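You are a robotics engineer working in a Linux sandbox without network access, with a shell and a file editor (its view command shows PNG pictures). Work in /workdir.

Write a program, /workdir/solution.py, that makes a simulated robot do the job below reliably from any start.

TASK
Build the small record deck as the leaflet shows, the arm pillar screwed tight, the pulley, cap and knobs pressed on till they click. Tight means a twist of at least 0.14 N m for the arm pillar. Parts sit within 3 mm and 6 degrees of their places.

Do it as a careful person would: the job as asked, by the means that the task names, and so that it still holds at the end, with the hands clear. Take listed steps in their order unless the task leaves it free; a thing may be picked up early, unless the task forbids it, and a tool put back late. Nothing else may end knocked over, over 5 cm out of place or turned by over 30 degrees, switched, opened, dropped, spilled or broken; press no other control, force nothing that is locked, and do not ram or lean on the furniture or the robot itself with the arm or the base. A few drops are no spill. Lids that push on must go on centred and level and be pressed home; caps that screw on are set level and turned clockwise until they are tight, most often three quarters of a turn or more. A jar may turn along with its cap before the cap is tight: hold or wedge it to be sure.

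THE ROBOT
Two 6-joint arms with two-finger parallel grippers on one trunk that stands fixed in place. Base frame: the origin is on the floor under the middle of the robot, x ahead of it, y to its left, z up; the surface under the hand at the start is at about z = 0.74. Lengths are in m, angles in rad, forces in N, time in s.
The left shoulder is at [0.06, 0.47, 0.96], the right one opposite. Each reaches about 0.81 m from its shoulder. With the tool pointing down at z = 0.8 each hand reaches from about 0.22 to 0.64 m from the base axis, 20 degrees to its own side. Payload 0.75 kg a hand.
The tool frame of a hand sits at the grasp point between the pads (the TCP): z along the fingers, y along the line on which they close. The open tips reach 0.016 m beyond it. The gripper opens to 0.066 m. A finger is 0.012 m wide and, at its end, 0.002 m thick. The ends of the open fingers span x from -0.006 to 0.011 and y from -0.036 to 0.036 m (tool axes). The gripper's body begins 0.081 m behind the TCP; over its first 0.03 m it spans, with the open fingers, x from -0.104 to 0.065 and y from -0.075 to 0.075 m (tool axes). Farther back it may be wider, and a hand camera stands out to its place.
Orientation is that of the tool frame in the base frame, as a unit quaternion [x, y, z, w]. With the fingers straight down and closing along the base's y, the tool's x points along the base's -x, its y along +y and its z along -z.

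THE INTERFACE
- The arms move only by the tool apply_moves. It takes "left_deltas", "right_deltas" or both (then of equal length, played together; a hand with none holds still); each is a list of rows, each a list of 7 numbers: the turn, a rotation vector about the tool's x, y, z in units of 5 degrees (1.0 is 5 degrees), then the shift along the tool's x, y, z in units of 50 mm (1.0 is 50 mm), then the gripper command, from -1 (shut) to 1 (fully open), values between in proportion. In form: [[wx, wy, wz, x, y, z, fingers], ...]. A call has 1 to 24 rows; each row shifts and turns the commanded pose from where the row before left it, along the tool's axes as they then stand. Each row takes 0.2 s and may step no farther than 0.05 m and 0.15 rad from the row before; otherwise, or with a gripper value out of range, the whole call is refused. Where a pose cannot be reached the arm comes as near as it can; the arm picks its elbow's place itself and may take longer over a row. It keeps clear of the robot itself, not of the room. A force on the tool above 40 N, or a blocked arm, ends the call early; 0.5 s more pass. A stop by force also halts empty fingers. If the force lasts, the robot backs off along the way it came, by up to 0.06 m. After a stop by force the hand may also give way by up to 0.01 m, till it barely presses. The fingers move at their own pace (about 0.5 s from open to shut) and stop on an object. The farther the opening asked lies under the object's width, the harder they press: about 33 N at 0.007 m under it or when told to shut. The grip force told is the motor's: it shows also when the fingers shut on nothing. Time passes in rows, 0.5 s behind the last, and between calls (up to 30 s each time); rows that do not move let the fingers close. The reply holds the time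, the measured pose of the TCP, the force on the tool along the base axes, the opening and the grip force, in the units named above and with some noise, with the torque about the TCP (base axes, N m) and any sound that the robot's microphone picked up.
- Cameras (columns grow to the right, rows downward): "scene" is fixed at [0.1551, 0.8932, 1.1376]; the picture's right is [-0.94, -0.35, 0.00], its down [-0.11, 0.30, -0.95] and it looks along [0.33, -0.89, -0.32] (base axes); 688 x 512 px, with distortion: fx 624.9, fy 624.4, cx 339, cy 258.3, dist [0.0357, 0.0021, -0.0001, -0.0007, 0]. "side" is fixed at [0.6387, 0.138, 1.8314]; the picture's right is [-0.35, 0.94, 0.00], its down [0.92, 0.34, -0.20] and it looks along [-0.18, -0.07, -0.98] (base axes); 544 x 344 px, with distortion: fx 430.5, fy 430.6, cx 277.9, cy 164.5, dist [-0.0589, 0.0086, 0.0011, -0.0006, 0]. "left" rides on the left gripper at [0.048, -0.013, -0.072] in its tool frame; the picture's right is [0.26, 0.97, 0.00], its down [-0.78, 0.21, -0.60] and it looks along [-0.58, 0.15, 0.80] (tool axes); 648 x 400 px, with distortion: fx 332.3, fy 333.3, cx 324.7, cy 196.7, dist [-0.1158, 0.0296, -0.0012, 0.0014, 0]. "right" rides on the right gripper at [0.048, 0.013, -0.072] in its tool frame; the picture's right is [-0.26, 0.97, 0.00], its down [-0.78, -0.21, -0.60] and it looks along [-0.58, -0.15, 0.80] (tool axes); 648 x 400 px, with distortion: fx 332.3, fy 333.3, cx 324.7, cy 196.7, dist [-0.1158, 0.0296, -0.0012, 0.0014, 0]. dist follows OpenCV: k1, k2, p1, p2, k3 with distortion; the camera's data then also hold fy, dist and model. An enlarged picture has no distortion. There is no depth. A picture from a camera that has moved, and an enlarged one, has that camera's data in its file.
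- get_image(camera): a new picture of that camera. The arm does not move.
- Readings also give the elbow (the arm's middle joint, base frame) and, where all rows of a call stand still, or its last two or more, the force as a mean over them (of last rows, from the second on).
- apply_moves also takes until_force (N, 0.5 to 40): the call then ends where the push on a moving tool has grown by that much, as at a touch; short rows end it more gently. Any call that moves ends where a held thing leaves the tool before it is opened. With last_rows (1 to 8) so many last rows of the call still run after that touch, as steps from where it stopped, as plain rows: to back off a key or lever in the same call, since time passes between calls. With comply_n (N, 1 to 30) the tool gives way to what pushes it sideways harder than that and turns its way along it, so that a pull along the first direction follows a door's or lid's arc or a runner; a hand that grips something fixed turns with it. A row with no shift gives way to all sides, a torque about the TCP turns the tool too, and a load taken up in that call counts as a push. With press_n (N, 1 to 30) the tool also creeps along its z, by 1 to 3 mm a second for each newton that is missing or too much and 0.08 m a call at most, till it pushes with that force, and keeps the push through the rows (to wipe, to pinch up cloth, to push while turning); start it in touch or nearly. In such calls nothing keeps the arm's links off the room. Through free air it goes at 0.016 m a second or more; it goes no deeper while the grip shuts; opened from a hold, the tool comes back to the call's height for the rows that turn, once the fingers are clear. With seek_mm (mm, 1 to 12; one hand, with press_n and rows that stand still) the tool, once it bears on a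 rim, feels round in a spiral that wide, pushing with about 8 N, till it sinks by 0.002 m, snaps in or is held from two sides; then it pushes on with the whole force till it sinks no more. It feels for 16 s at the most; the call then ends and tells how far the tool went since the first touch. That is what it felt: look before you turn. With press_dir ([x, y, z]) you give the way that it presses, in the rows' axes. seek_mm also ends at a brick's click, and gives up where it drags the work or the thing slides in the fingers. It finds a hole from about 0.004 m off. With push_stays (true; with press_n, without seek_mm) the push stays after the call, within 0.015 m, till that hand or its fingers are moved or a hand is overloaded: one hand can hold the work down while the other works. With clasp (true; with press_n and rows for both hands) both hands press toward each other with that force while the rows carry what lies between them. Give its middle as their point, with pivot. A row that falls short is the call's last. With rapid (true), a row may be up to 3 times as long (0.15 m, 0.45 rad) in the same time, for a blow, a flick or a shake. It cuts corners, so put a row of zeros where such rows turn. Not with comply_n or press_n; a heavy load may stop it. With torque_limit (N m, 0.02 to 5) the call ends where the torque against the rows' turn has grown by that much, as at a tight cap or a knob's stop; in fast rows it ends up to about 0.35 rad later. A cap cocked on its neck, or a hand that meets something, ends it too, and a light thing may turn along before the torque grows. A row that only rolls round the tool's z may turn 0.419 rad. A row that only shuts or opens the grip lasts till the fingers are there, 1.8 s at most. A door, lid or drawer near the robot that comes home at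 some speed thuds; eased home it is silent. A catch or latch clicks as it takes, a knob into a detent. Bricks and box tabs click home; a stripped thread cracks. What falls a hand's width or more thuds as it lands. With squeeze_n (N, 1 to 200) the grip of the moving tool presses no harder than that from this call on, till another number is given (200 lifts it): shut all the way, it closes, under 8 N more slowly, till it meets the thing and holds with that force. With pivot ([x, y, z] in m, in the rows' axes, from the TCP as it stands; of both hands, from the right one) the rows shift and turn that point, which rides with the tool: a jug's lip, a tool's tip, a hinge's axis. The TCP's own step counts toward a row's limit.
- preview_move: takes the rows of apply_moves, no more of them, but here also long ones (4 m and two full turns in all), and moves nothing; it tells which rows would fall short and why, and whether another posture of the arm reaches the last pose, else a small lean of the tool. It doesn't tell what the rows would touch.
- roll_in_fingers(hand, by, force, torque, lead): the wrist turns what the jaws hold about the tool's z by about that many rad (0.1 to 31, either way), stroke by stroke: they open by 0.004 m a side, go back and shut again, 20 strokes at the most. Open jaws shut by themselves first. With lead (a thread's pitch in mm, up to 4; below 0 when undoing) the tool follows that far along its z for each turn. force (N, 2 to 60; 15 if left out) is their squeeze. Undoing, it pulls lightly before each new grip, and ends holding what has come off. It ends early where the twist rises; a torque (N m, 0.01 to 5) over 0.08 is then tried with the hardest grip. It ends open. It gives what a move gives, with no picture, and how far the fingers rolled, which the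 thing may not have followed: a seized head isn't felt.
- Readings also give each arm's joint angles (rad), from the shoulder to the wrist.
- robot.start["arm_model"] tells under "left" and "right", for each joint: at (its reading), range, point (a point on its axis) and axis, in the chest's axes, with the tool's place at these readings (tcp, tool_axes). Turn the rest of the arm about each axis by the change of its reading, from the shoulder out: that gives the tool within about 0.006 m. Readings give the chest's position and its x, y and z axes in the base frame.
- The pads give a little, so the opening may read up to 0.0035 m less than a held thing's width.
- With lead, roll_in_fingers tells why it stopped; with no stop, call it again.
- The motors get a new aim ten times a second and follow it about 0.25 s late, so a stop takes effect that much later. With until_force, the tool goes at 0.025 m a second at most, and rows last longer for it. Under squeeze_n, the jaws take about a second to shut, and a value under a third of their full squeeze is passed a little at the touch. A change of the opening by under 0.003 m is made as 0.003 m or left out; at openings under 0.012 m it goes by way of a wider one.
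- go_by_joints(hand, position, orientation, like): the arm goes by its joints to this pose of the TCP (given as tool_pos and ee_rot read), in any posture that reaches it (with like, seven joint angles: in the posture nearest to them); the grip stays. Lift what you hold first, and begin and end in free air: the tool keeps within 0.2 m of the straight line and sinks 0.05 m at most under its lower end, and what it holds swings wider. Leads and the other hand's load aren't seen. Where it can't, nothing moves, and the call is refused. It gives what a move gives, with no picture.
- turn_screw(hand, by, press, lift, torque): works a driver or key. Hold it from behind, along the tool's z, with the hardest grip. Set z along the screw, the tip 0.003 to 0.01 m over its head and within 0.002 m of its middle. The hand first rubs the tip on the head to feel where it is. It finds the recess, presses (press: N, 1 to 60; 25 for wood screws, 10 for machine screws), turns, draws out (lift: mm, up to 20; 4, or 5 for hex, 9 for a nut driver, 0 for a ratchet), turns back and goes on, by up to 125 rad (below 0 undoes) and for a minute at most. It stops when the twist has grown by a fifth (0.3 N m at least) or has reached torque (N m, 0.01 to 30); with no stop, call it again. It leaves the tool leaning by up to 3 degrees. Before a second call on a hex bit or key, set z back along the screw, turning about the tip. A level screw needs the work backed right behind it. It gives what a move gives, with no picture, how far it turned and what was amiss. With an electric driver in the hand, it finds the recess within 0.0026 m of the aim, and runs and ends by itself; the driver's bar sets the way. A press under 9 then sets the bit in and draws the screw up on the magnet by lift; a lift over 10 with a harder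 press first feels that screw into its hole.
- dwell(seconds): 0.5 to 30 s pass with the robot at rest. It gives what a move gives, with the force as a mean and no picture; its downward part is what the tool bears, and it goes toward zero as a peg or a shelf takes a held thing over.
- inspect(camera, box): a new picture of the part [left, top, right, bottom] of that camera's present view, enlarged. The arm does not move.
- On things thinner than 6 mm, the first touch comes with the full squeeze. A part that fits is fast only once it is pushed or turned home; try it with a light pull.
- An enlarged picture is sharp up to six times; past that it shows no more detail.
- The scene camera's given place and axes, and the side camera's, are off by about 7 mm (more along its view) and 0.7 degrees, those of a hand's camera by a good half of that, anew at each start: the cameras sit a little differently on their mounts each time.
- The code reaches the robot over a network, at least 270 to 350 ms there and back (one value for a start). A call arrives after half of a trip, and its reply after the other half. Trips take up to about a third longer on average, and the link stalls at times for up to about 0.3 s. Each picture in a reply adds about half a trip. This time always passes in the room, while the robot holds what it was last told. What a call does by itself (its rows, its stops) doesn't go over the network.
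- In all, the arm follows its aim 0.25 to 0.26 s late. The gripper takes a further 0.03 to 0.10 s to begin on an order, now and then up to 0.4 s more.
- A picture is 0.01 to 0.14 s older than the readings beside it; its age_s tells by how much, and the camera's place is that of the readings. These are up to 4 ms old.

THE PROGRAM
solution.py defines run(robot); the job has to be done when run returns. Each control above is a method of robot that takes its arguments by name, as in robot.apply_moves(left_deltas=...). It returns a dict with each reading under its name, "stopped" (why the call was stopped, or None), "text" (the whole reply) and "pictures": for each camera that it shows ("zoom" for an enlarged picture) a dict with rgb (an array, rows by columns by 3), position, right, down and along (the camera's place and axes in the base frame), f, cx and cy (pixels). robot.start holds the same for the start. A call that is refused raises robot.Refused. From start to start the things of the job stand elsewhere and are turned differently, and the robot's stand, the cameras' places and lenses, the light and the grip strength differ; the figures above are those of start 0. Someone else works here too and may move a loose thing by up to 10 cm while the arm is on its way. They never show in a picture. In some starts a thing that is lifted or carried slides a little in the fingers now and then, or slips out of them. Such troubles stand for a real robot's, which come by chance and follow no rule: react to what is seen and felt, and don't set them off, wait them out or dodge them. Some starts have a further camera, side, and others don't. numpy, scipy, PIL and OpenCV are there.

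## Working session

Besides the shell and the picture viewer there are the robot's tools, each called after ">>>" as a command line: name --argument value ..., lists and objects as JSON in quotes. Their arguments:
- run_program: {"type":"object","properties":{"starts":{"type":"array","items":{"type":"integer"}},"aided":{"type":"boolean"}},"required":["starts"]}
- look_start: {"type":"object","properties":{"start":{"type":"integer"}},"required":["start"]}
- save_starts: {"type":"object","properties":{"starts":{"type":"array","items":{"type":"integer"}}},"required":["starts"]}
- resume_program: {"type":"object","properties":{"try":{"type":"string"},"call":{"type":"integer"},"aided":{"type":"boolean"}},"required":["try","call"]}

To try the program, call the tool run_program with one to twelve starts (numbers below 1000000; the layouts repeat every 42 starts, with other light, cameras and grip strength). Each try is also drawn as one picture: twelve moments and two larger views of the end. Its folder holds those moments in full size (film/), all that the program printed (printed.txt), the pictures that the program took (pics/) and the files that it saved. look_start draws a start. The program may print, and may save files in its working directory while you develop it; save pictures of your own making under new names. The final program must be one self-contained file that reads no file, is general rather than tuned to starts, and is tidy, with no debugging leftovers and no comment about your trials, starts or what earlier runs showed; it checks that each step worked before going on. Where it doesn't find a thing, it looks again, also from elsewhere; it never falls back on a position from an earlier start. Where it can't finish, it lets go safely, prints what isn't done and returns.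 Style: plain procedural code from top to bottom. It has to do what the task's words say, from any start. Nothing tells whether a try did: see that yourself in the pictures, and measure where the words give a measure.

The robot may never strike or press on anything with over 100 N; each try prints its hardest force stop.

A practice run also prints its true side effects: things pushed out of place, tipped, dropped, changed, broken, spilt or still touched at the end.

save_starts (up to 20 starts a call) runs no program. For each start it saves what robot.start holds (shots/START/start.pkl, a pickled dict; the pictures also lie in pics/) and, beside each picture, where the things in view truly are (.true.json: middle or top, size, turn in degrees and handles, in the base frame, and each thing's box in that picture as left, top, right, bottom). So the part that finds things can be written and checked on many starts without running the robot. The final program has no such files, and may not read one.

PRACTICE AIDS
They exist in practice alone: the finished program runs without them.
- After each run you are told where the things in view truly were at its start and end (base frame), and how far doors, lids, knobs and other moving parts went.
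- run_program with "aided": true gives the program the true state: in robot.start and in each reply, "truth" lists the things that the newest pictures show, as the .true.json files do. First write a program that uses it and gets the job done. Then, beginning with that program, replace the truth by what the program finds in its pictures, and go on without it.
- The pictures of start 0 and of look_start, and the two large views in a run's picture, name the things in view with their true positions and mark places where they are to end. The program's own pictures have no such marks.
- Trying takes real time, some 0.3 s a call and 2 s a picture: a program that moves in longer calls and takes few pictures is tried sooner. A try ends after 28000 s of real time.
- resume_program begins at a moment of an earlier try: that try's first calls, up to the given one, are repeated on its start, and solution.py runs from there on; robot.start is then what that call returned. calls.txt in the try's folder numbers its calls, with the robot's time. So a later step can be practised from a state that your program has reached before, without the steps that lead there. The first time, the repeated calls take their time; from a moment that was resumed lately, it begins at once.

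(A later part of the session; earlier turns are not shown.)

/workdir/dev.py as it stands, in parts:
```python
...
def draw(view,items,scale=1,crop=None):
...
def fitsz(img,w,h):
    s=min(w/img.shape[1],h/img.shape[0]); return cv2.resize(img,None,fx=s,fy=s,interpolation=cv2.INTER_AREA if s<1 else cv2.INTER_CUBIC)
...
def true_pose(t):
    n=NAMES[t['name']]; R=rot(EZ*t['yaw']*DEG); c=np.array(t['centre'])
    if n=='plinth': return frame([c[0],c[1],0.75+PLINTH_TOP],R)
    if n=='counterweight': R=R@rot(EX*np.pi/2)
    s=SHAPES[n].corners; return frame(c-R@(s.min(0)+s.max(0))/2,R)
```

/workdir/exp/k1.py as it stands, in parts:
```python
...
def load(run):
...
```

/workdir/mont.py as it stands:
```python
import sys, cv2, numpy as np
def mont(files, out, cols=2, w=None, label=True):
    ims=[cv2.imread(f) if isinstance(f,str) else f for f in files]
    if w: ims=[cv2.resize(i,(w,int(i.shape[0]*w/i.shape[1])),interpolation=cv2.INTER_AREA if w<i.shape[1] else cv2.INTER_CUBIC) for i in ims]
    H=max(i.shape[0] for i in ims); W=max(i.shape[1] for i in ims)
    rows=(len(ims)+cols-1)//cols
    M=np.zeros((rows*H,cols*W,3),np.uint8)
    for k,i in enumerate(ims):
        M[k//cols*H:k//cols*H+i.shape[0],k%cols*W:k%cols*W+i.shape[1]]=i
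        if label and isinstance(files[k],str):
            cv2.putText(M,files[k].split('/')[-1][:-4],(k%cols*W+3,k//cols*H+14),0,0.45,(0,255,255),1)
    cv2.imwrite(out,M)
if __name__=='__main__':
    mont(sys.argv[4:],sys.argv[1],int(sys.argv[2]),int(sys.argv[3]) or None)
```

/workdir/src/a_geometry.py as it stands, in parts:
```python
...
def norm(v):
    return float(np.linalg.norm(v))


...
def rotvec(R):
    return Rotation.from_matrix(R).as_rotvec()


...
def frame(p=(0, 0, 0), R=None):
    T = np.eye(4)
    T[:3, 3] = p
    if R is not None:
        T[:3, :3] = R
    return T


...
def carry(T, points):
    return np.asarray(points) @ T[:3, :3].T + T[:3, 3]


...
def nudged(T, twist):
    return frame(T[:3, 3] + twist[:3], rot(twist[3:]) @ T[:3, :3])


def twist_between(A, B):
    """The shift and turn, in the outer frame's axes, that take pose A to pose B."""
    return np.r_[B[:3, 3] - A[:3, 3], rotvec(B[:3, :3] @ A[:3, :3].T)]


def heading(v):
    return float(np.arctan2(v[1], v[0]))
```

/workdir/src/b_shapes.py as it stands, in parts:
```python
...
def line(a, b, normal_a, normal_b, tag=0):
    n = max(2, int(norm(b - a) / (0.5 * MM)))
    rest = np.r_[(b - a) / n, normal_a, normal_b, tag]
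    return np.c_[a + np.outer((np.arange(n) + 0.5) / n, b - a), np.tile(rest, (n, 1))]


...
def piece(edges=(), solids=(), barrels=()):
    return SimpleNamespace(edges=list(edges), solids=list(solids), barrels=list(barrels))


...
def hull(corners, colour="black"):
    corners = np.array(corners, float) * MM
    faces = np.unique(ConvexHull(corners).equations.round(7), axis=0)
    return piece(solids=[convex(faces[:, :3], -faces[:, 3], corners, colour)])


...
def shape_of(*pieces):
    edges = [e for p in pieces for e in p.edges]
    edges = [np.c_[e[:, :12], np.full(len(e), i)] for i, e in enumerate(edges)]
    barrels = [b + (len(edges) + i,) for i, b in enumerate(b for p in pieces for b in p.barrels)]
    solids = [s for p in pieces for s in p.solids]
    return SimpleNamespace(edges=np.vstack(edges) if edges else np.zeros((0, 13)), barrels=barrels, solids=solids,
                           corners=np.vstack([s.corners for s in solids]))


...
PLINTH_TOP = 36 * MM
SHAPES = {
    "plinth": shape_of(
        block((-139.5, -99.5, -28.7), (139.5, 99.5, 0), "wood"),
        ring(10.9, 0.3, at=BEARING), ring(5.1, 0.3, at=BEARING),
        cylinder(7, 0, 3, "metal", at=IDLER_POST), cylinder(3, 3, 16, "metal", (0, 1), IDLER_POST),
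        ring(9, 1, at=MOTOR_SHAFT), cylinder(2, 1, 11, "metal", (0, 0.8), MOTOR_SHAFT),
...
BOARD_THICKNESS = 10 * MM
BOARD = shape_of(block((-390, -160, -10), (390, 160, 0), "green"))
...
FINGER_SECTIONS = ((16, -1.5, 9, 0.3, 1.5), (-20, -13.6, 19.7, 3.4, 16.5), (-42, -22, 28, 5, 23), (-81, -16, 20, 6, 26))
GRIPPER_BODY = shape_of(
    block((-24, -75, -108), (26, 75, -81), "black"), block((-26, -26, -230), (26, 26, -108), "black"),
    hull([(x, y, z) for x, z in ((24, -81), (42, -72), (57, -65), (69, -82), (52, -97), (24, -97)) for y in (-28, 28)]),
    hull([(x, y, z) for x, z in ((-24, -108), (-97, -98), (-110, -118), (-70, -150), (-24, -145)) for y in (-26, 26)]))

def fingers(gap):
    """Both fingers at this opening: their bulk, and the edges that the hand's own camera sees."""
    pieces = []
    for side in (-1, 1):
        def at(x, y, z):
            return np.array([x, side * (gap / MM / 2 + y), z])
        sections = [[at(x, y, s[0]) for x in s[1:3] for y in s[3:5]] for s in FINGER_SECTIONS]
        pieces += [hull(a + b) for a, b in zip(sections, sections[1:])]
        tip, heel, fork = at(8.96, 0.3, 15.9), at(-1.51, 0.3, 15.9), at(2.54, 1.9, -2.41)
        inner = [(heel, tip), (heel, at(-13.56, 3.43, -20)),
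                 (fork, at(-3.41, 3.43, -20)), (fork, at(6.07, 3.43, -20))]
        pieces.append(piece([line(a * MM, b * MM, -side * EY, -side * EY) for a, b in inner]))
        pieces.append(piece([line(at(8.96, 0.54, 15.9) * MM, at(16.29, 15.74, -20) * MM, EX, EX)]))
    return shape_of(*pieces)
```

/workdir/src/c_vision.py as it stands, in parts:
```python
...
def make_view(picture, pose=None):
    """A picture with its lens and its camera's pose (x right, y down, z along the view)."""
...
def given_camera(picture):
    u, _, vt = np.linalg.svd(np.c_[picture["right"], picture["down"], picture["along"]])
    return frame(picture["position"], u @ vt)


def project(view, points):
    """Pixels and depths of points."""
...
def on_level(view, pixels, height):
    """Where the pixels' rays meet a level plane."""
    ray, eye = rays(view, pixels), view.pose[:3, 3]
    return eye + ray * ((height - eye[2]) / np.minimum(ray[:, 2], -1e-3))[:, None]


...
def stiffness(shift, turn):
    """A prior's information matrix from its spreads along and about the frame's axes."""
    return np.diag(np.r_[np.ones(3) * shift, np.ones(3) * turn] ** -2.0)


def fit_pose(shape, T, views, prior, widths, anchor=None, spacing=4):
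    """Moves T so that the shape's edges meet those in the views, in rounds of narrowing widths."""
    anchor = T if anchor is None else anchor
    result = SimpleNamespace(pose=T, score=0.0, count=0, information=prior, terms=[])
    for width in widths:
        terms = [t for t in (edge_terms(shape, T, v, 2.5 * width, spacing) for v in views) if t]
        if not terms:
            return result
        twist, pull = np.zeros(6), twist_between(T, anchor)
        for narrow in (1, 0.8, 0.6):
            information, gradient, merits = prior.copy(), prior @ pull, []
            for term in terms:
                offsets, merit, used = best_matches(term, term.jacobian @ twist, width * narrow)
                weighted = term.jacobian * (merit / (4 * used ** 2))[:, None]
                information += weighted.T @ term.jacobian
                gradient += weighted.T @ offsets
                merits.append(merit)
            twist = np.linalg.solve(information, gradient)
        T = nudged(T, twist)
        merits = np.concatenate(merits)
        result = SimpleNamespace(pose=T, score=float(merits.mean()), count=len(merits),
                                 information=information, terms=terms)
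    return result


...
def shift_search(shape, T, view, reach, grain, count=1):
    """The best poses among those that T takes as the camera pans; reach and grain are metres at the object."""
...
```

View /workdir/tmp/a.png

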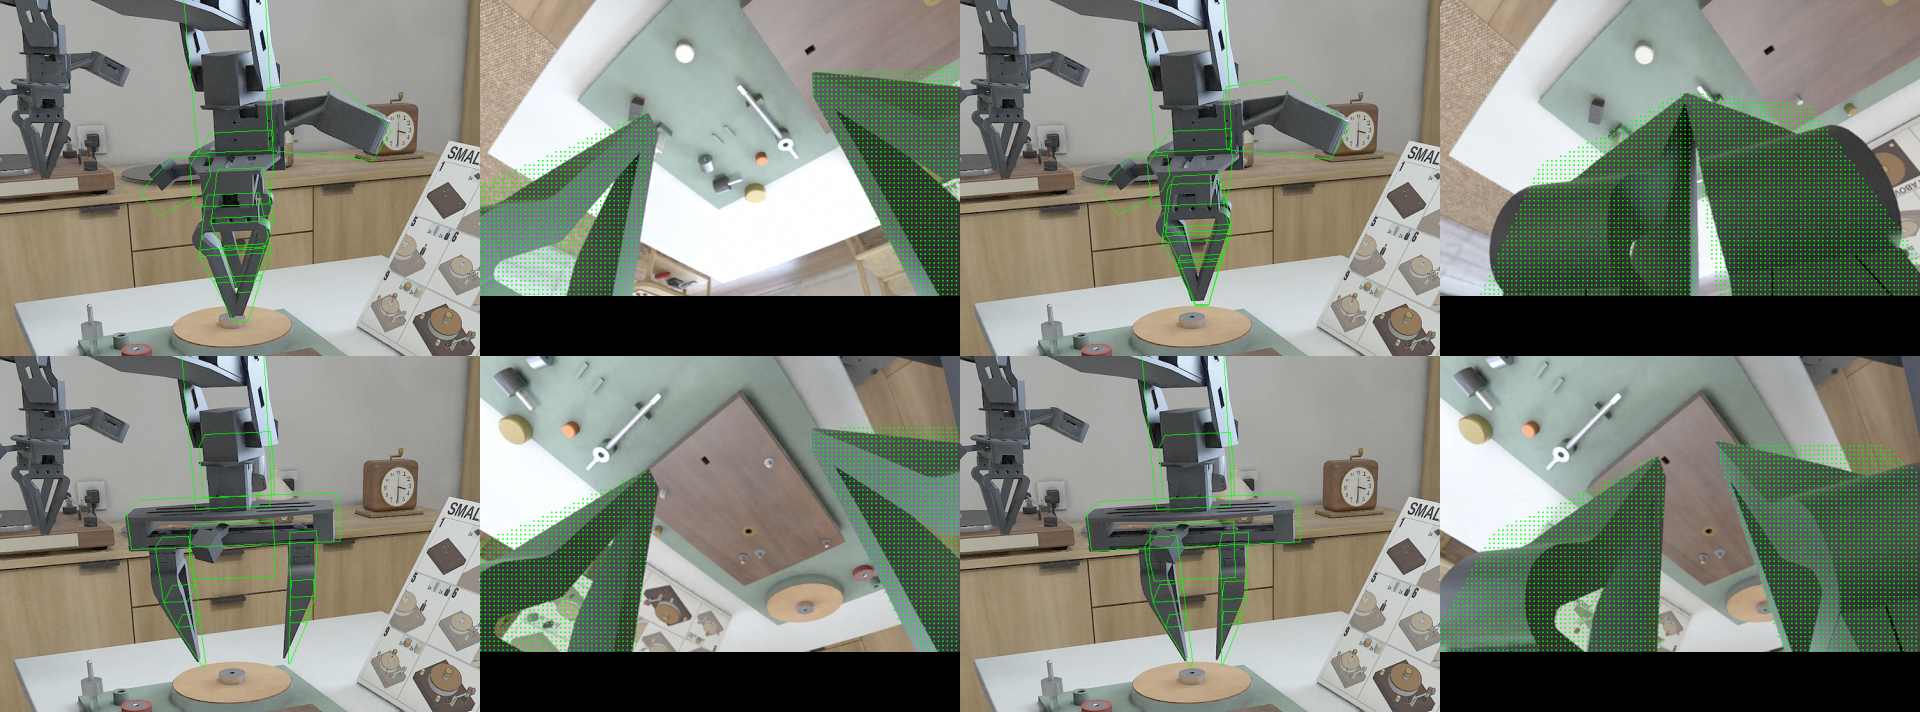

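```bash
cd /workdir && python3 - <<'E'
s=open('src/b_shapes.py').read()
a=s.index('def fingers(gap)')
s=s[:a]+'''def fingers(gap):
    pieces = []
    for side in (-1, 1):
        sections = [[(x, side * (gap / MM / 2 + y), s[0]) for x in s[1:3] for y in s[3:5]] for s in FINGER_SECTIONS]
        pieces += [hull(a + b) for a, b in zip(sections, sections[1:])]
    return shape_of(*pieces)


def finger_edges(gap):
    """The edges of the open fingers that the hand's own camera sees."""
    heel, fork = (-1.51, 0.3, 15.9), (2.54, 1.9, -2.41)
    ends = [(heel, (8.96, 0.3, 15.9)), (heel, (-13.56, 3.43, -20)), (fork, (-3.41, 3.43, -20)),
            (fork, (6.07, 3.43, -20)), ((8.96, 0.54, 15.9), (16.29, 15.74, -20))]
    return shape_of(piece([line(*[(np.array(p) * MM + EY * gap / 2) * (1, side, 1) for p in pair], EX, EX)
                           for side in (-1, 1) for pair in ends]))
'''
s=s.replace("corners=np.vstack([s.corners for s in solids]))","corners=np.vstack([s.corners for s in solids] or [np.zeros(3)]))")
open('src/b_shapes.py','w').write(s)
E
cat > src/d_arms.py <<'E'


# ---------------------------------------------------------------- the arms' geometry and its errors
# Joint vectors are (waist, shoulder, elbow, forearm roll, wrist pitch, wrist roll), signed as the right arm reads them.

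SHOULDERS = {"left": np.array([0.06, 0.47, 0.96]), "right": np.array([0.06, -0.47, 0.96])}
JOINT_SIGNS = {"left": np.array([-1, 1, 1, -1, 1, -1]), "right": np.ones(6)}
UPPER_ARM, FOREARM, HAND = np.array([0.05955, 0, 0.3]), 0.3, 0.1998
TOOL_AXES = np.array([[0, 0, 1], [0, 1, 0], [-1, 0, 0]])
# Usable ranges: they leave out the stretched elbow and the straight wrist.
JOINT_LOW, JOINT_HIGH = np.array([-1.7, -1.2, 0.45, -2.4, 0.3, -2.9]), np.array([1.7, 1.17, 2.85, 2.4, 1.95, 2.9])

# The calibration holds, for each arm, six joint offsets, five joints' give under gravity and a twist of the tool;
# then the plinth's x, y, z and heading. These are the spreads before anything is seen.
ARM_SPREADS = np.r_[0.03, 0.015, 0.015, 0.06, 0.06, 0.08, [0.006] * 5, [1.5 * MM] * 3, [0.3 * DEG] * 3]
PLINTH_SPREADS = np.array([0.03, 0.03, 0.003, 0.2])
PLINTH_STATE = slice(2 * len(ARM_SPREADS), None)
TABLE_HEIGHT = 0.74

S = SimpleNamespace()  # All that is known of the robot and the job.


class Setback(Exception):
    """Something did not go as intended; the step is tried again."""


def chain(arm, q):
    """The tool's pose, and the joints' axes and points, at these joint angles."""
    waist = rot(EZ * q[0])
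    upper = waist @ rot(EY * q[1])
    fore = upper @ rot(EY * (q[2] - np.pi / 2))
    wrist = fore @ rot(EX * q[3]) @ rot(EY * q[4])
    elbow_at = arm.shoulder + upper @ UPPER_ARM
    wrist_at = elbow_at + fore[:, 0] * FOREARM
    tool = frame(wrist_at + wrist[:, 0] * HAND, wrist @ rot(EX * q[5]) @ TOOL_AXES)
    axes = np.array([EZ, waist[:, 1], waist[:, 1], fore[:, 0], wrist[:, 1], wrist[:, 0]])
    return tool, axes, np.array([arm.shoulder] * 2 + [elbow_at] + [wrist_at] * 3)


def joints_for(arm, T):
    """The joint angles for one tool pose or a stack of them; a pose too far away gives a stretched elbow."""
    wrist = T[..., :3, 3] - T[..., :3, 2] * HAND - arm.shoulder
    waist, out = np.arctan2(wrist[..., 1], wrist[..., 0]), np.hypot(wrist[..., 0], wrist[..., 1])
    span, upper = np.hypot(out, wrist[..., 2]), norm(UPPER_ARM)
    rise = np.arctan2(wrist[..., 2], out) + np.arccos(
        np.clip((upper ** 2 + span ** 2 - FOREARM ** 2) / (2 * upper * span), -1, 1))
    slope = np.arctan2(wrist[..., 2] - upper * np.sin(rise), out - upper * np.cos(rise))
    shoulder = np.arctan2(UPPER_ARM[2], UPPER_ARM[0]) - rise
    along = np.stack([np.cos(waist) * np.cos(slope), np.sin(waist) * np.cos(slope), np.sin(slope)], -1)
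    across = np.stack([-np.sin(waist), np.cos(waist), 0 * waist], -1)
    M = np.stack([along, across, np.cross(along, across)], -2) @ T[..., :3, :3] @ TOOL_AXES.T
    return np.stack([waist, shoulder, np.pi / 2 - slope - shoulder, np.arctan2(M[..., 1, 0], -M[..., 2, 0]),
                     np.arccos(np.clip(M[..., 0, 0], -1, 1)), np.arctan2(M[..., 0, 1], M[..., 0, 2])], -1)


def joints_at(arm, T, near):
    """Sharpens coarsely read joint angles with a pose that was read beside them."""
    tool, axes, points = chain(arm, near)
    weights = np.r_[[1 / (0.05 * MM)] * 3, [1 / 0.001] * 3]
    slopes = np.c_[np.cross(axes, tool[:3, 3] - points), axes].T * weights[:, None]
    return near + np.linalg.solve(slopes.T @ slopes + np.eye(6) / 0.001 ** 2,
                                  slopes.T @ (twist_between(tool, T) * weights))


def joint_errors(arm, q, calibration):
    tool, axes, points = chain(arm, q)
    weight_at = carry(tool, (-0.015, 0, -0.11))
    levers = (np.cross(weight_at - points, -EZ) * axes).sum(1)[1:] / (0.4, 0.3, 0.06, 0.06, 0.015)
    own = calibration[arm.state]
    return own[:6] + np.r_[0, own[6:11] * levers]


def tool_error(arm, calibration):
    return nudged(np.eye(4), calibration[arm.state][11:])


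def true_tool(arm, q=None, calibration=None):
    """Where the tool really is when the joints read q."""
    q = arm.q if q is None else q
    calibration = S.calibration if calibration is None else calibration
    return chain(arm, q + joint_errors(arm, q, calibration))[0] @ tool_error(arm, calibration)


def reading_for(arm, T):
    """What the joints must read for the tool really to be at T."""
    q = joints_for(arm, T @ inv(tool_error(arm, S.calibration)))
    return q - joint_errors(arm, q - S.calibration[arm.state][:6], S.calibration)


def within_reach(arm, T, margin=0.0):
    q = joints_for(arm, T) - S.calibration[arm.state][:6]
    return ((q > JOINT_LOW + margin) & (q < JOINT_HIGH - margin)).all(-1)


def plinth_pose(calibration=None):
    x, y, z, turn = (S.calibration if calibration is None else calibration)[PLINTH_STATE]
    return frame((x, y, z), rot(EZ * turn))
E
cat > src/e_room.py <<'E'


# ---------------------------------------------------------------- free space
# The room is a map of heights on a millimetre grid, in a tight and a roomy version.

MAP_CORNER, MAP_SIZE = np.array([-0.1, -0.9]), (1100, 1800)


def cells(points):
    return np.round((points[..., :2] - MAP_CORNER) / MM).astype(np.int32)


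def raise_ground(ground, corners):
    spots = cv2.convexHull(np.ascontiguousarray(cells(corners)[:, ::-1]))[:, 0]
    low, high = np.clip(spots.min(0), 0, None), np.clip(spots.max(0) + 1, 0, None)
    patch = ground[low[1]:high[1], low[0]:high[0]]
    if patch.size:
        np.maximum(patch, cv2.fillConvexPoly(np.zeros_like(patch), spots - low, float(corners[:, 2].max())), out=patch)


def bodies(without=()):
    """The shapes and poses of all that is known to stand on the table."""
    fixed = [] if S.board is None else [(BOARD, S.board), (SHAPES["plinth"], plinth_pose())]
    return fixed + [(part.shape, pose_of(part)) for part in S.parts
                    if part.pose is not None and not any(part is other for other in without)]


def pose_of(part):
    """A mounted part's pose is kept in the plinth's frame."""
    return plinth_pose() @ part.pose if part.mounted else part.pose


def ground_map(things):
    """Heights of the table, the robot's stand, the leaflet behind the board and the given things."""
    ground = np.full(MAP_SIZE, TABLE_HEIGHT, np.float32)
    raise_ground(ground, np.array([(x, y, 0.85) for x in (-0.1, 0.185) for y in (-0.9, 0.9)]))
    for shoulder in SHOULDERS.values():
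        raise_ground(ground, shoulder + np.array([(x, y, 0.04) for x in (-0.1, 0.1) for y in (-0.1, 0.1)]))
    if S.board is None:
        raise_ground(ground, np.array([(x, y, 0.85) for x in (0.2, 0.8) for y in (-0.7, 0.7)]))
    board = frame((0.44, 0, TABLE_HEIGHT + BOARD_THICKNESS), rot(EZ * -np.pi / 2)) if S.board is None else S.board
    for back in np.arange(0, 0.16, 0.008):
        raise_ground(ground, carry(board, [(x, y, 1.8 * back) for x in (-0.3, 0.3) for y in (0.195 + back, 0.6)]))
    for shape, T in things:
        for solid in shape.solids:
            raise_ground(ground, carry(T, solid.corners))
    discs = [cv2.getStructuringElement(cv2.MORPH_ELLIPSE, (n, n)) for n in (5, 17)]
    return np.array([cv2.dilate(ground, discs[0]), cv2.dilate(ground, discs[1]) + 4 * MM])


def skin(shape, spacing):
    """Points on the surfaces of a shape's solids, about `spacing` apart."""
    points = []
    for solid in shape.solids:
        for a, b, c in solid.corners[ConvexHull(solid.corners).simplices]:
            n = int(max(norm(a - b), norm(b - c), norm(c - a)) / spacing * 1.5) + 1
            i, j = np.triu_indices(n + 1)
            points.append(a + np.outer(j / n, b - a) + np.outer(i / n, c - b))
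    points = np.vstack(points)
    points = points[np.argsort(-np.linalg.norm(points - points.mean(0), axis=1))]
    return points[np.unique(np.round(points / spacing), axis=0, return_index=True)[1]]


BODY_SKIN = skin(GRIPPER_BODY, 14 * MM)
FINGER_SKIN = np.r_[[p for p in skin(fingers(0), 3.5 * MM) if p[2] > -12 * MM],
                    [p for p in skin(fingers(0), 9 * MM) if p[2] <= -12 * MM]]


def hand_points(gap):
    """Points on the gripper, and for each the map that it is held against: the tight one near the finger tips."""
    points = np.r_[FINGER_SKIN + np.outer(np.sign(FINGER_SKIN[:, 1]), EY * gap / 2), BODY_SKIN]
    return points, (points[:, 2] < -25 * MM).astype(int)


def clearance(ground, T, points, maps):
    """The least height of the points over the ground, for one pose or a stack of them."""
    placed = points @ np.swapaxes(T[..., :3, :3], -1, -2) + T[..., None, :3, 3]
    spots = np.clip(cells(placed), 0, np.array(MAP_SIZE) - 1)
    return (placed[..., 2] - ground[maps, spots[..., 0], spots[..., 1]]).min(-1)
E
cat > src/f_motion.py <<'E'


# ---------------------------------------------------------------- moving
# Friction keeps each joint anywhere in a band round its command. An arm's `lag` is how far each joint reads
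# above its command while it turns upward; turning downward it reads a band's width higher.

FRICTION_BAND = np.array([5, 34, 15, 5, 8, 5]) * 0.001
USUAL_LAG = np.array([-2.5, 3, -3, -2.5, -4, -2.5]) * 0.001
FULL_GAP = 0.066
PARKED = np.array([0, -0.45, 1.75, 0, 1.5, 0])


def take_reading(reading):
    S.reading = reading
    for arm in S.arms:
        arm.q = joints_at(arm, read_tool(arm), np.delete(reading[arm.name + "_joint angles"], 2) * JOINT_SIGNS[arm.name])
        arm.gap = reading[arm.name + "_finger_gap"]
    return reading


def read_tool(arm):
    return frame(S.reading[arm.name + "_tool_pos"], Rotation.from_quat(S.reading[arm.name + "_ee_rot"]).as_matrix())


def forget_command(arm):
    arm.lag = USUAL_LAG.copy()
    arm.aim = arm.q - arm.lag - FRICTION_BAND / 2


def send_rows(arm, rows, **options):
    rows = [[float(value) for value in row] + [float(2 * arm.opening / FULL_GAP - 1)] for row in rows]
    return take_reading(S.robot.apply_moves(**{arm.name + "_deltas": rows}, **options))


def interrupted():
    return bool(S.reading["stopped"]) or "out of reach" in S.reading["text"]


def command(arm, aims, **options):
    """Commands these joint angles, a row each; false if the call was cut short."""
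    rows = []
    for aim in aims:
        step = inv(chain(arm, arm.aim)[0]) @ chain(arm, aim)[0]
        parts = int(max(norm(step[:3, 3]) / 0.045, norm(rotvec(step[:3, :3])) / 0.14)) + 1
        poses = [chain(arm, q)[0] for q in np.linspace(arm.aim, aim, parts + 1)]
        steps = [inv(a) @ b for a, b in zip(poses, poses[1:])]
        rows += [np.r_[rotvec(s[:3, :3]) / (5 * DEG), s[:3, 3] / 0.05] for s in steps]
        arm.aim = aim
    for first in range(0, len(rows), 24):
        send_rows(arm, rows[first:first + 24], **options)
        if interrupted():
            forget_command(arm)
            return False
    return True


def follow(arm, path, free=True, **options):
    """Leads the joints through these readings, taking up the friction band wherever one turns back."""
    start = arm.q
    lag, aims, last = np.clip(start - arm.aim, arm.lag, arm.lag + FRICTION_BAND), [], start
    way = np.zeros(6)
    for q in path:
        moving = np.abs(q - last) > 0.0004
        way, last = np.where(moving, np.sign(q - last), way), np.where(moving, q, last)
        aims.append(q - np.where(way > 0, arm.lag, np.where(way < 0, arm.lag + FRICTION_BAND, lag)))
    if not command(arm, aims, **options):
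        return False
    if free:
        moved = (np.abs(path - start).max(0) > 0.001) & (np.abs(arm.q - start) > 0.0007)
        edge = arm.q - arm.aim - FRICTION_BAND * (way < 0)
        arm.lag = np.where(moved, edge, np.clip(arm.lag, arm.q - arm.aim - FRICTION_BAND, arm.q - arm.aim))
    return True


def paced(arm, path, stride):
    """The path cut into rows of about this length, with shorter ones at both ends."""
    poses = [chain(arm, q)[0] for q in path]
    steps = [twist_between(a, b) for a, b in zip(poses, poses[1:])]
    run = np.r_[0, np.cumsum([max(norm(s[:3]), 0.25 * norm(s[3:])) + 1e-9 for s in steps])]
    count = int(run[-1] / stride) + 1
    strides = np.r_[0.4, np.ones(count), 0.4, 0.12, 0.04] if run[-1] > 2 * MM else np.ones(1)
    marks = np.cumsum(strides) / strides.sum() * run[-1]
    return np.array([np.interp(marks, run, joint) for joint in np.transpose(path)]).T


def straight_path(arm, T):
    here = true_tool(arm)
    step = twist_between(here, T)
    return [arm.q] + [reading_for(arm, nudged(here, step * share)) for share in np.linspace(0, 1, 9)[1:]]


def glide(arm, T, stride=0.012, free=True, **options):
    """Takes the tool to T on a straight line; false if the call was cut short."""
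    path = np.array(straight_path(arm, T))
    if ((path[-1] < JOINT_LOW - 0.12) | (path[-1] > JOINT_HIGH + 0.06)).any() or np.abs(np.diff(path, axis=0)).max() > 0.5:
        raise Setback("a pose is out of the arm's reach")
    return follow(arm, paced(arm, path, stride), free, **options)


def settle(arm, T, tolerance=0.4 * MM, stride=0.012):
    """Glides to T and corrects what friction leaves over."""
    for _ in range(5):
        if not glide(arm, T, stride):
            raise Setback("the arm was stopped")
        miss = twist_between(true_tool(arm), T)
        if norm(miss[:3]) < tolerance and norm(miss[3:]) < tolerance / 0.05:
            return


def set_fingers(arm, opening):
    arm.opening = float(np.clip(opening, 0, FULL_GAP))
    send_rows(arm, np.zeros((2, 6)))


def travel(arm, goal):
    """Swings the joints to these readings, in an arch high enough to clear everything."""
    points = hand_points(max(arm.gap, arm.opening))[0]
    if arm.held:
        points = np.r_[points, carry(arm.grasp, skin(arm.held.shape, 8 * MM))]
    ground = ground_map(bodies())
    share = np.linspace(0, 1, 61)[:, None]
    arch = np.minimum(1, 7 * np.minimum(share, 1 - share)) * np.array([0, -1, 0, 0, 0, 0])
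    across = np.clip(1.2 * share - 0.1, 0, 1)
    best = None
    for height in np.arange(0, 0.65, 0.05):
        path = arm.q + (across if height else share) * (goal - arm.q) + height * arch
        free = clearance(ground, np.array([true_tool(arm, q) for q in path]), points, 1)
        lack = (np.minimum(0.015, min(free[0], free[-1]) - 0.004) - free).max()
        if best is None or lack < best[0]:
            best = (lack, path)
        if lack <= 0:
            break
    if not follow(arm, paced(arm, best[1], 0.022 if arm.held else 0.032)):
        raise Setback("the arm was stopped on its way")


def park(arm):
    if np.abs(arm.q - PARKED).max() > 0.1:
        travel(arm, PARKED)


def go(arm, T):
    """Takes the tool to T through free space, with the other arm out of the way."""
    for other in S.arms:
        if other is not arm:
            park(other)
    travel(arm, reading_for(arm, T))
E
cat > src/g_looking.py <<'E'


# ---------------------------------------------------------------- looking and calibrating

SIGHT_SLOPE = 27 * DEG  # The middle of what the fingers leave free, as an angle from the tool's axis.
VIEW_SPREADS = np.r_[[0.3 * MM] * 3, [0.12 * DEG] * 3]


def tool_turned(azimuth, tilt, lean=0.0):
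    """The tool's axes with the fingers tilted from straight down toward the azimuth and leant sideways."""
    return rot(EZ * azimuth) @ rot(-EY * tilt) @ rot(EX * lean) @ np.diag([-1.0, 1, -1])


def shot(arm, around=None):
    """A picture from a hand's camera, enlarged round some points if they are given."""
    if around is None:
        picture = S.robot.get_image(camera=arm.name)["pictures"][arm.name]
    else:
        picture = S.robot.inspect(camera=arm.name, box=zoom_box(arm, around))["pictures"]["zoom"]
    view = make_view(picture)
    view.arm, view.q = arm, arm.q
    if around is None:
        view.q = joints_at(arm, view.pose @ inv(arm.given_mount), arm.q)
    view.mount = arm.mount @ inv(chain(arm, view.q)[0] @ arm.given_mount) @ view.pose
    view.carried = [(fingers(arm.gap), np.eye(4))] + ([(arm.held.shape, arm.grasp)] if arm.held else [])
    place_view(view, true_tool(arm, view.q))
    return view


def place_view(view, tool):
    view.tool, view.pose = tool, tool @ view.mount
    view.blockers = [(shape, tool @ T) for shape, T in view.carried]


def facing(view, things):
    """The view with these further things hiding what lies behind them."""
    return SimpleNamespace(**{**vars(view), "blockers": view.blockers + things})


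def fit_mount(arm, views):
    """Finds how the camera sits on the hand from its pictures of the open fingers."""
    views = [make_view(picture, arm.given_mount) for picture in views]
    shape, eye = finger_edges(arm.gap), arm.given_mount[:3, 3]
    lever = np.eye(6)
    lever[:3, 3:] = np.cross(eye, np.eye(3))
    prior = lever.T @ stiffness(3 * MM, 0.25 * DEG) @ lever
    fits = [fit_pose(shape, frame(T[:3, 3]), views, prior, np.array([3, 2, 1, 0.7, 0.5, 0.3]) * MM, np.eye(4))
            for view in views for _, T in shift_search(shape, np.eye(4), view, 10 * MM, 0.7 * MM, 2)]
    arm.mount = inv(max(fits, key=lambda fit: fit.score).pose) @ arm.given_mount


def sight_plinth(view, things=()):
    """Fits the plinth in a view, feeds that into the calibration and lays the view where the plinth says it was."""
    shape, pose = SHAPES["plinth"], true_tool(view.arm, view.q) @ view.mount
    place_view(view, pose @ inv(view.mount))

    def appearance(calibration):
        return pose @ inv(true_tool(view.arm, view.q, calibration) @ view.mount) @ plinth_pose(calibration)

    def slopes_at(calibration):
        return np.array([twist_between(appearance(calibration), appearance(calibration + step))
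                         for step in 1e-5 * np.eye(len(calibration))]).T / 1e-5

    expected, slopes = plinth_pose(), slopes_at(S.calibration)
    lever = np.eye(6)
    lever[:3, 3:] = np.cross(expected[:3, 3] - view.tool[:3, 3], np.eye(3))
    jitter = lever @ np.diag(VIEW_SPREADS ** 2) @ lever.T
    spread = slopes @ S.doubt @ slopes.T + jitter
    fit = fit_near(shape, expected, facing(view, list(things)), spread)
    surprise = twist_between(expected, fit.pose)
    if fit.score < 0.42 or fit.count < 60 or surprise @ np.linalg.solve(spread, surprise) > 40:
        return False
    seen = fit.information - np.linalg.inv(spread)
    weight = np.linalg.solve(np.eye(6) + seen @ spread, seen)
    estimate = S.calibration
    for _ in range(3):
        miss = twist_between(appearance(estimate), fit.pose) + slopes @ (estimate - S.calibration)
        estimate = S.calibration + S.doubt @ slopes.T @ np.linalg.solve(slopes @ S.doubt @ slopes.T + jitter, miss)
        slopes = slopes_at(estimate)
    S.calibration, S.doubt = estimate, S.doubt - S.doubt @ slopes.T @ weight @ slopes @ S.doubt
    place_view(view, plinth_pose() @ inv(fit.pose) @ view.tool)
    return True


def fit_near(shape, expected, view, spread):
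    """The best fit of a shape whose pose is known to within this covariance, from several starting poses."""
    prior = np.linalg.inv(spread)
    corners = carry(expected, shape.corners) - expected[:3, 3]
    reach = np.sqrt(np.trace(spread[:3, :3]) + np.trace(spread[3:, 3:]) * (corners ** 2).sum(1).mean() / 2)
    starts = [expected]
    if reach > 2.5 * MM:
        draws = np.random.default_rng(0).multivariate_normal(np.zeros(6), spread, int(min(60, reach / (0.6 * MM))))
        found = [hit for draw in draws for hit in shift_search(shape, nudged(expected, draw), view, 2 * reach, 2 * MM)]
        starts += [T for _, T in sorted(found, key=lambda hit: -hit[0])[:6]]
    widths = [w * MM for w in (4, 2.5, 1.5, 1, 0.7, 0.4, 0.3) if w * MM < 1.5 * reach + 0.5 * MM]
    return max((fit_pose(shape, T, [view], prior, widths, expected) for T in starts), key=lambda fit: fit.score)


def search_plinth(view):
    """The plinth's pose, wherever it stands in this view, and the score of that fit."""
    shape, found = SHAPES["plinth"], []
    height = TABLE_HEIGHT + BOARD_THICKNESS + PLINTH_TOP
    for x in (0.42, 0.52):
        for y in (-0.15, -0.05, 0.05):
            for turn in np.arange(0, np.pi, 5 * DEG):
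                found += shift_search(shape, frame((x, y, height), rot(EZ * turn)), view, 0.07, 6 * MM)
    widths = np.array([12, 8, 5, 3, 2, 1.2, 0.8, 0.5]) * MM
    fits = [fit_pose(shape, T, [view], stiffness(0.03, 0.1), widths[:4])
            for _, T in sorted(found, key=lambda hit: -hit[0])[:12]]
    fits = [fit_pose(shape, fit.pose @ frame(R=rot(EZ * turn)), [view], stiffness(0.03, 0.1), widths[2:])
            for fit in sorted(fits, key=lambda fit: -fit.score)[:5] for turn in (0, np.pi)]
    return max(fits, key=lambda fit: fit.score * min(1, fit.count / 250))


def viewpoint(arm, target, distance, turn, slope, lean=0.0):
    """The free tool pose nearest to one that sees the target from this far, with the line of sight this far
    turned from the arm's own heading and sloped from the vertical."""
    outward, options = heading(target - arm.shoulder), []
    sight = np.array([-np.sin(SIGHT_SLOPE), 0, np.cos(SIGHT_SLOPE)])
    for more_turn in (0, -0.4, 0.4, -0.8, 0.8, -1.3, 1.3):
        for more_slope in np.arange(-0.3, 0.8, 0.1):
            for farther in (0, 0.03, 0.07):
                R = tool_turned(outward + turn + more_turn, slope + more_slope - SIGHT_SLOPE, lean)
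                T = frame(target - R @ (arm.mount[:3, 3] + sight * (distance + farther)), R)
                options.append((abs(more_turn) + 2 * abs(more_slope) + 10 * farther, T))
    poses = np.array([T for _, T in sorted(options, key=lambda option: option[0])])
    poses = poses[within_reach(arm, poses, 0.03)]
    poses = poses[clearance(ground_map(bodies()), poses, hand_points(FULL_GAP)[0], 1) > 0.012]
    return poses[0] if len(poses) else None


def look(arm, target, distance, turn=0.0, slope=0.5, lean=0.0):
    T = viewpoint(arm, np.array(target), distance, turn, slope, lean)
    if T is None:
        return None
    go(arm, T)
    if arm.opening < FULL_GAP and not arm.held:
        set_fingers(arm, FULL_GAP)
    return shot(arm)


def start_up(robot):
    S.robot, S.reading, S.board, S.parts, S.arms = robot, robot.start, None, [], []
    for n, name in enumerate(("left", "right")):
        arm = SimpleNamespace(name=name, shoulder=SHOULDERS[name], held=None, grasp=None, opening=FULL_GAP,
                              state=slice(n * len(ARM_SPREADS), (n + 1) * len(ARM_SPREADS)))
        arm.given_mount = arm.mount = inv(read_tool(arm)) @ given_camera(robot.start["pictures"][name])
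        S.arms.append(arm)
    S.calibration = np.r_[np.zeros(2 * len(ARM_SPREADS)), 0.48, 0, TABLE_HEIGHT + BOARD_THICKNESS + PLINTH_TOP, 0]
    S.doubt = np.diag(np.r_[ARM_SPREADS, ARM_SPREADS, PLINTH_SPREADS] ** 2)
    take_reading(robot.start)
    for arm in S.arms:
        arm.lag, arm.aim = USUAL_LAG.copy(), arm.q - USUAL_LAG - FRICTION_BAND / 2
E
cat > exp/p1.py <<'E'
from dev import *
class R: pass
ims=[]
for s in range(20):
    r=R(); r.start=st=pickle.load(open(f'shots/{s}/start.pkl','rb')); start_up(r)
    th=json.load(open(f'shots/{s}/pics/000_scene.true.json'))['things']; T0=true_pose(th[0])
    for arm in S.arms:
        p=st['pictures'][arm.name]; fit_mount(arm,[p])
        v=make_view(p); v.mount=arm.mount; v.carried=[(fingers(arm.gap),np.eye(4))]; place_view(v,true_tool(arm))
        t=time.time(); f=search_plinth(v)
        print(s,arm.name,arm.q,'%.2f'%f.score,f.count,twist_between(T0,f.pose)*np.r_[[1000]*3,[57.3]*3],'%.1f'%(time.time()-t))
        ims.append(fitsz(draw(v,[(SHAPES['plinth'],f.pose)]),324,200))
mont(ims,'tmp/a.png',6)
E
./py exp/p1.py
```

```text
0 left [-0.911  0.323  1.274 -0.     1.558 -0.909] 0.44 166 [ 67.689  -2.578  22.451   0.463 -12.805 -88.173] 1.2
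0 right [0.906 0.292 1.289 0.    1.574 0.905] 0.74 262 [ 3.319  1.528  2.754  1.951 -0.189 -3.622] 1.3
1 left [-0.906  0.299  1.328 -0.     1.527 -0.904] 0.79 302 [ 3.724  7.772  0.049  0.682 -0.002  1.695] 1.2
1 right [ 1.044  0.171  1.268 -0.     1.713  1.043] 0.76 198 [  9.562 -23.464  -5.11   -3.881  -0.525   0.19 ] 1.3
2 left [-1.011  0.844  0.518  0.     1.796 -1.009] 0.54 178 [-1.076 30.25  27.179  4.005  6.924 88.335] 1.3
2 right [ 0.539 -0.188  1.641 -0.002  1.698  0.536] 0.43 85 [ 25.7   275.583 -10.929  -1.274 -14.817 176.799] 1.3
3 left [-0.913  0.335  1.23  -0.     1.591 -0.911] 0.53 199 [ 42.109  48.037 -60.446   9.723  -6.775 -91.399] 1.3
3 right [0.893 0.226 1.309 0.001 1.616 0.888] 0.48 286 [ -8.688  -7.334 -26.978  -3.467  15.569  -3.217] 1.3
4 left [-0.887  0.2    1.295 -0.001  1.657 -0.885] 0.71 237 [17.286 -8.101 16.153 -3.757 -2.443  2.96 ] 1.3
4 right [0.904 0.293 1.206 0.    1.656 0.904] 0.78 285 [ 1.593 -3.686 -0.936 -1.094 -0.227  1.222] 1.4
5 left [-0.89   0.212  1.347 -0.001  1.596 -0.888] 0.57 250 [-3.523 -6.291 -0.399 -3.722 15.827 -1.892] 1.3
5 right [0.876 0.127 1.416 0.001 1.609 0.875] 0.52 277 [-17.59    0.775 -16.531  -0.518  14.358  -0.354] 1.3
6 left [-0.967  0.593  0.883  0.     1.683 -0.966] 0.82 315 [ 6.999 -0.554  3.94  -0.197 -1.07   1.863] 1.3
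6 right [0.869 0.082 1.446 0.002 1.627 0.868] 0.76 233 [-0.066  1.297  4.718  1.733  0.292 -2.462] 1.4
7 left [-0.915  0.336  1.237 -0.001  1.581 -0.913] 0.41 205 [-45.543 -42.739 -18.097 -13.509  -3.701  87.848] 1.3
7 right [ 0.593  0.14   1.512 -0.     1.498  0.59 ] 0.56 81 [-59.761   3.207   9.28    4.743  -0.711 178.831] 1.3
8 left [-0.923  0.375  1.21   0.     1.568 -0.92 ] 0.42 209 [  2.259  -0.286 -47.344  15.669  -8.262   1.445] 1.4
8 right [ 0.873  0.103  1.454 -0.     1.597  0.873] 0.59 315 [  3.994  -0.791  18.243   1.393 -15.044   0.247] 1.5
9 left [-0.914  0.344  1.375 -0.001  1.436 -0.912] 0.35 196 [-17.725  13.04  -40.267  18.786  -1.273   8.523] 1.4
9 right [0.706 0.122 1.486 0.    1.545 0.702] 0.27 114 [192.004  72.027  49.69  -12.005   4.124 157.11 ] 1.3
10 left [-0.902  0.275  1.323  0.     1.557 -0.9  ] 0.38 250 [ -17.105  -66.934 -128.625   -2.891   -5.916  -88.981] 1.3
10 right [0.863 0.041 1.403 0.    1.709 0.863] 0.79 310 [ -1.111 -22.252  -8.617  -0.08    3.016  -5.638] 1.5
11 left [-0.906  0.299  1.321 -0.001  1.533 -0.904] 0.55 303 [-9.583  3.291  0.059  5.724 -7.565  3.156] 1.3Traceback (most recent call last):
  File "/workdir/exp/p1.py", line 10, in <module>
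    t=time.time(); f=search_plinth(v)
                     ~~~~~~~~~~~~~^^^
  File "lib", line 899, in search_plinth
ValueError: max() iterable argument is empty
```

View /workdir/tmp/a.png

```text
The path /workdir/tmp/a.png does not exist. Please provide a valid path.
```

```bash
cd /workdir && python3 - <<'E'
s=open('src/c_vision.py').read()
s=s.replace("weighted = term.jacobian * (merit / (4 * used ** 2))[:, None]","weighted = term.jacobian * (merit / (4 * used ** 2 + (used / MM * used) ** 2 * 8))[:, None]")
open('src/c_vision.py','w').write(s)
s=open('src/g_looking.py').read()
a=s.index('def search_plinth'); b=s.index('def viewpoint')
s=s[:a]+'''def search_plinth(view, tilt):
    """The best fit of the plinth wherever it stands in this view, whose axes may be off by about `tilt`."""
    shape, found = SHAPES["plinth"], []
    height = TABLE_HEIGHT + BOARD_THICKNESS + PLINTH_TOP
    for x in (0.42, 0.48, 0.54):
        for y in (-0.15, -0.05, 0.05):
            for turn in np.arange(0, np.pi, 5 * DEG):
                found += shift_search(shape, frame((x, y, height), rot(EZ * turn)), view, 0.04, 4 * MM)
    widths, prior = np.array([8, 5, 3, 2, 1.2, 0.8, 0.5]) * MM, stiffness(0.03, (tilt, tilt, 0.1))
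    fits = []
    for _, T in sorted(found, key=lambda hit: -hit[0])[:20]:
        for turn in (0, np.pi):
            flat = frame(on_level(view, project(view, T[:3, 3])[0], height)[0], rot(EZ * (heading(T[:3, 0]) + turn)))
            fits.append(fit_pose(shape, flat, [view], prior, widths))
    return max(fits, key=lambda fit: fit.score * min(1, fit.count / 200))


'''+s[b:]
open('src/g_looking.py','w').write(s)
E
cat > exp/p1.py <<'E'
from dev import *
ims=[]
for s in range(20):
    st=pickle.load(open(f'shots/{s}/start.pkl','rb'))
    th=json.load(open(f'shots/{s}/pics/000_scene.true.json'))['things']; T0=true_pose(th[0])
    v=make_view(st['pictures']['scene'])
    t=time.time(); f=search_plinth(v,0.012)
    print(s,'%.2f'%f.score,f.count,twist_between(T0,f.pose)*np.r_[[1000]*3,[57.3]*3],'%.1f'%(time.time()-t))
    ims.append(fitsz(draw(v,[(SHAPES['plinth'],f.pose)],2,50),380,220))
mont(ims,'tmp/a.png',5)
E
./py exp/p1.py
```

```text
0 0.76 233 [ 4.634 -7.121 -1.098 -0.138  0.465  0.482] 2.1
1 0.68 232 [-9.014  4.19   5.819  0.393 -0.218  0.725] 2.2
2 0.72 296 [ -3.376  -5.629 -10.306  -0.553  -0.256   0.191] 2.1
3 0.76 246 [ 3.148 -2.982 -5.887 -0.147  0.203  0.321] 2.1
4 0.70 271 [ 4.555 -2.483  2.463  0.057 -0.188  0.578] 2.1
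5 0.72 264 [-3.632 -1.751  4.987 -0.066  0.027  0.238] 2.1
6 0.67 250 [-7.354  6.825  4.503 -0.052  0.09   1.358] 2.1
7 0.54 210 [-15.052 -32.678  -6.482   0.329  -0.04   -0.357] 2.1
8 0.73 278 [ 9.707 -0.27  -6.639 -0.304  0.333  0.358] 2.1
9 0.78 260 [ -3.194 -11.383  -6.558  -0.007   0.555  -0.247] 2.1
10 0.78 200 [ 7.46  13.375  4.906 -0.05   0.029  0.472] 2.0
11 0.79 274 [-12.009   3.829   3.264   0.255  -0.317   0.114] 2.1
12 0.78 223 [-0.496  0.211 -2.627 -0.128  0.489 -0.215] 2.3
13 0.77 261 [-10.667  19.119   1.32    0.019  -0.042   0.497] 2.2
14 0.77 233 [ 3.743  1.296 10.821 -0.54  -0.314  0.228] 2.0
15 0.67 258 [17.54  -6.733 -3.961 -0.018 -0.201 -0.568] 2.0
16 0.76 234 [16.28  -1.24   6.016 -0.311 -0.236  0.263] 2.0
17 0.76 288 [-5.407 10.496  4.559  0.212 -0.201  0.369] 2.0
18 0.79 262 [11.48   3.568  1.831 -0.211 -0.441  0.492] 2.0
19 0.67 207 [-2.152 -3.538 -2.264  0.013  0.161  0.39 ] 1.9
```

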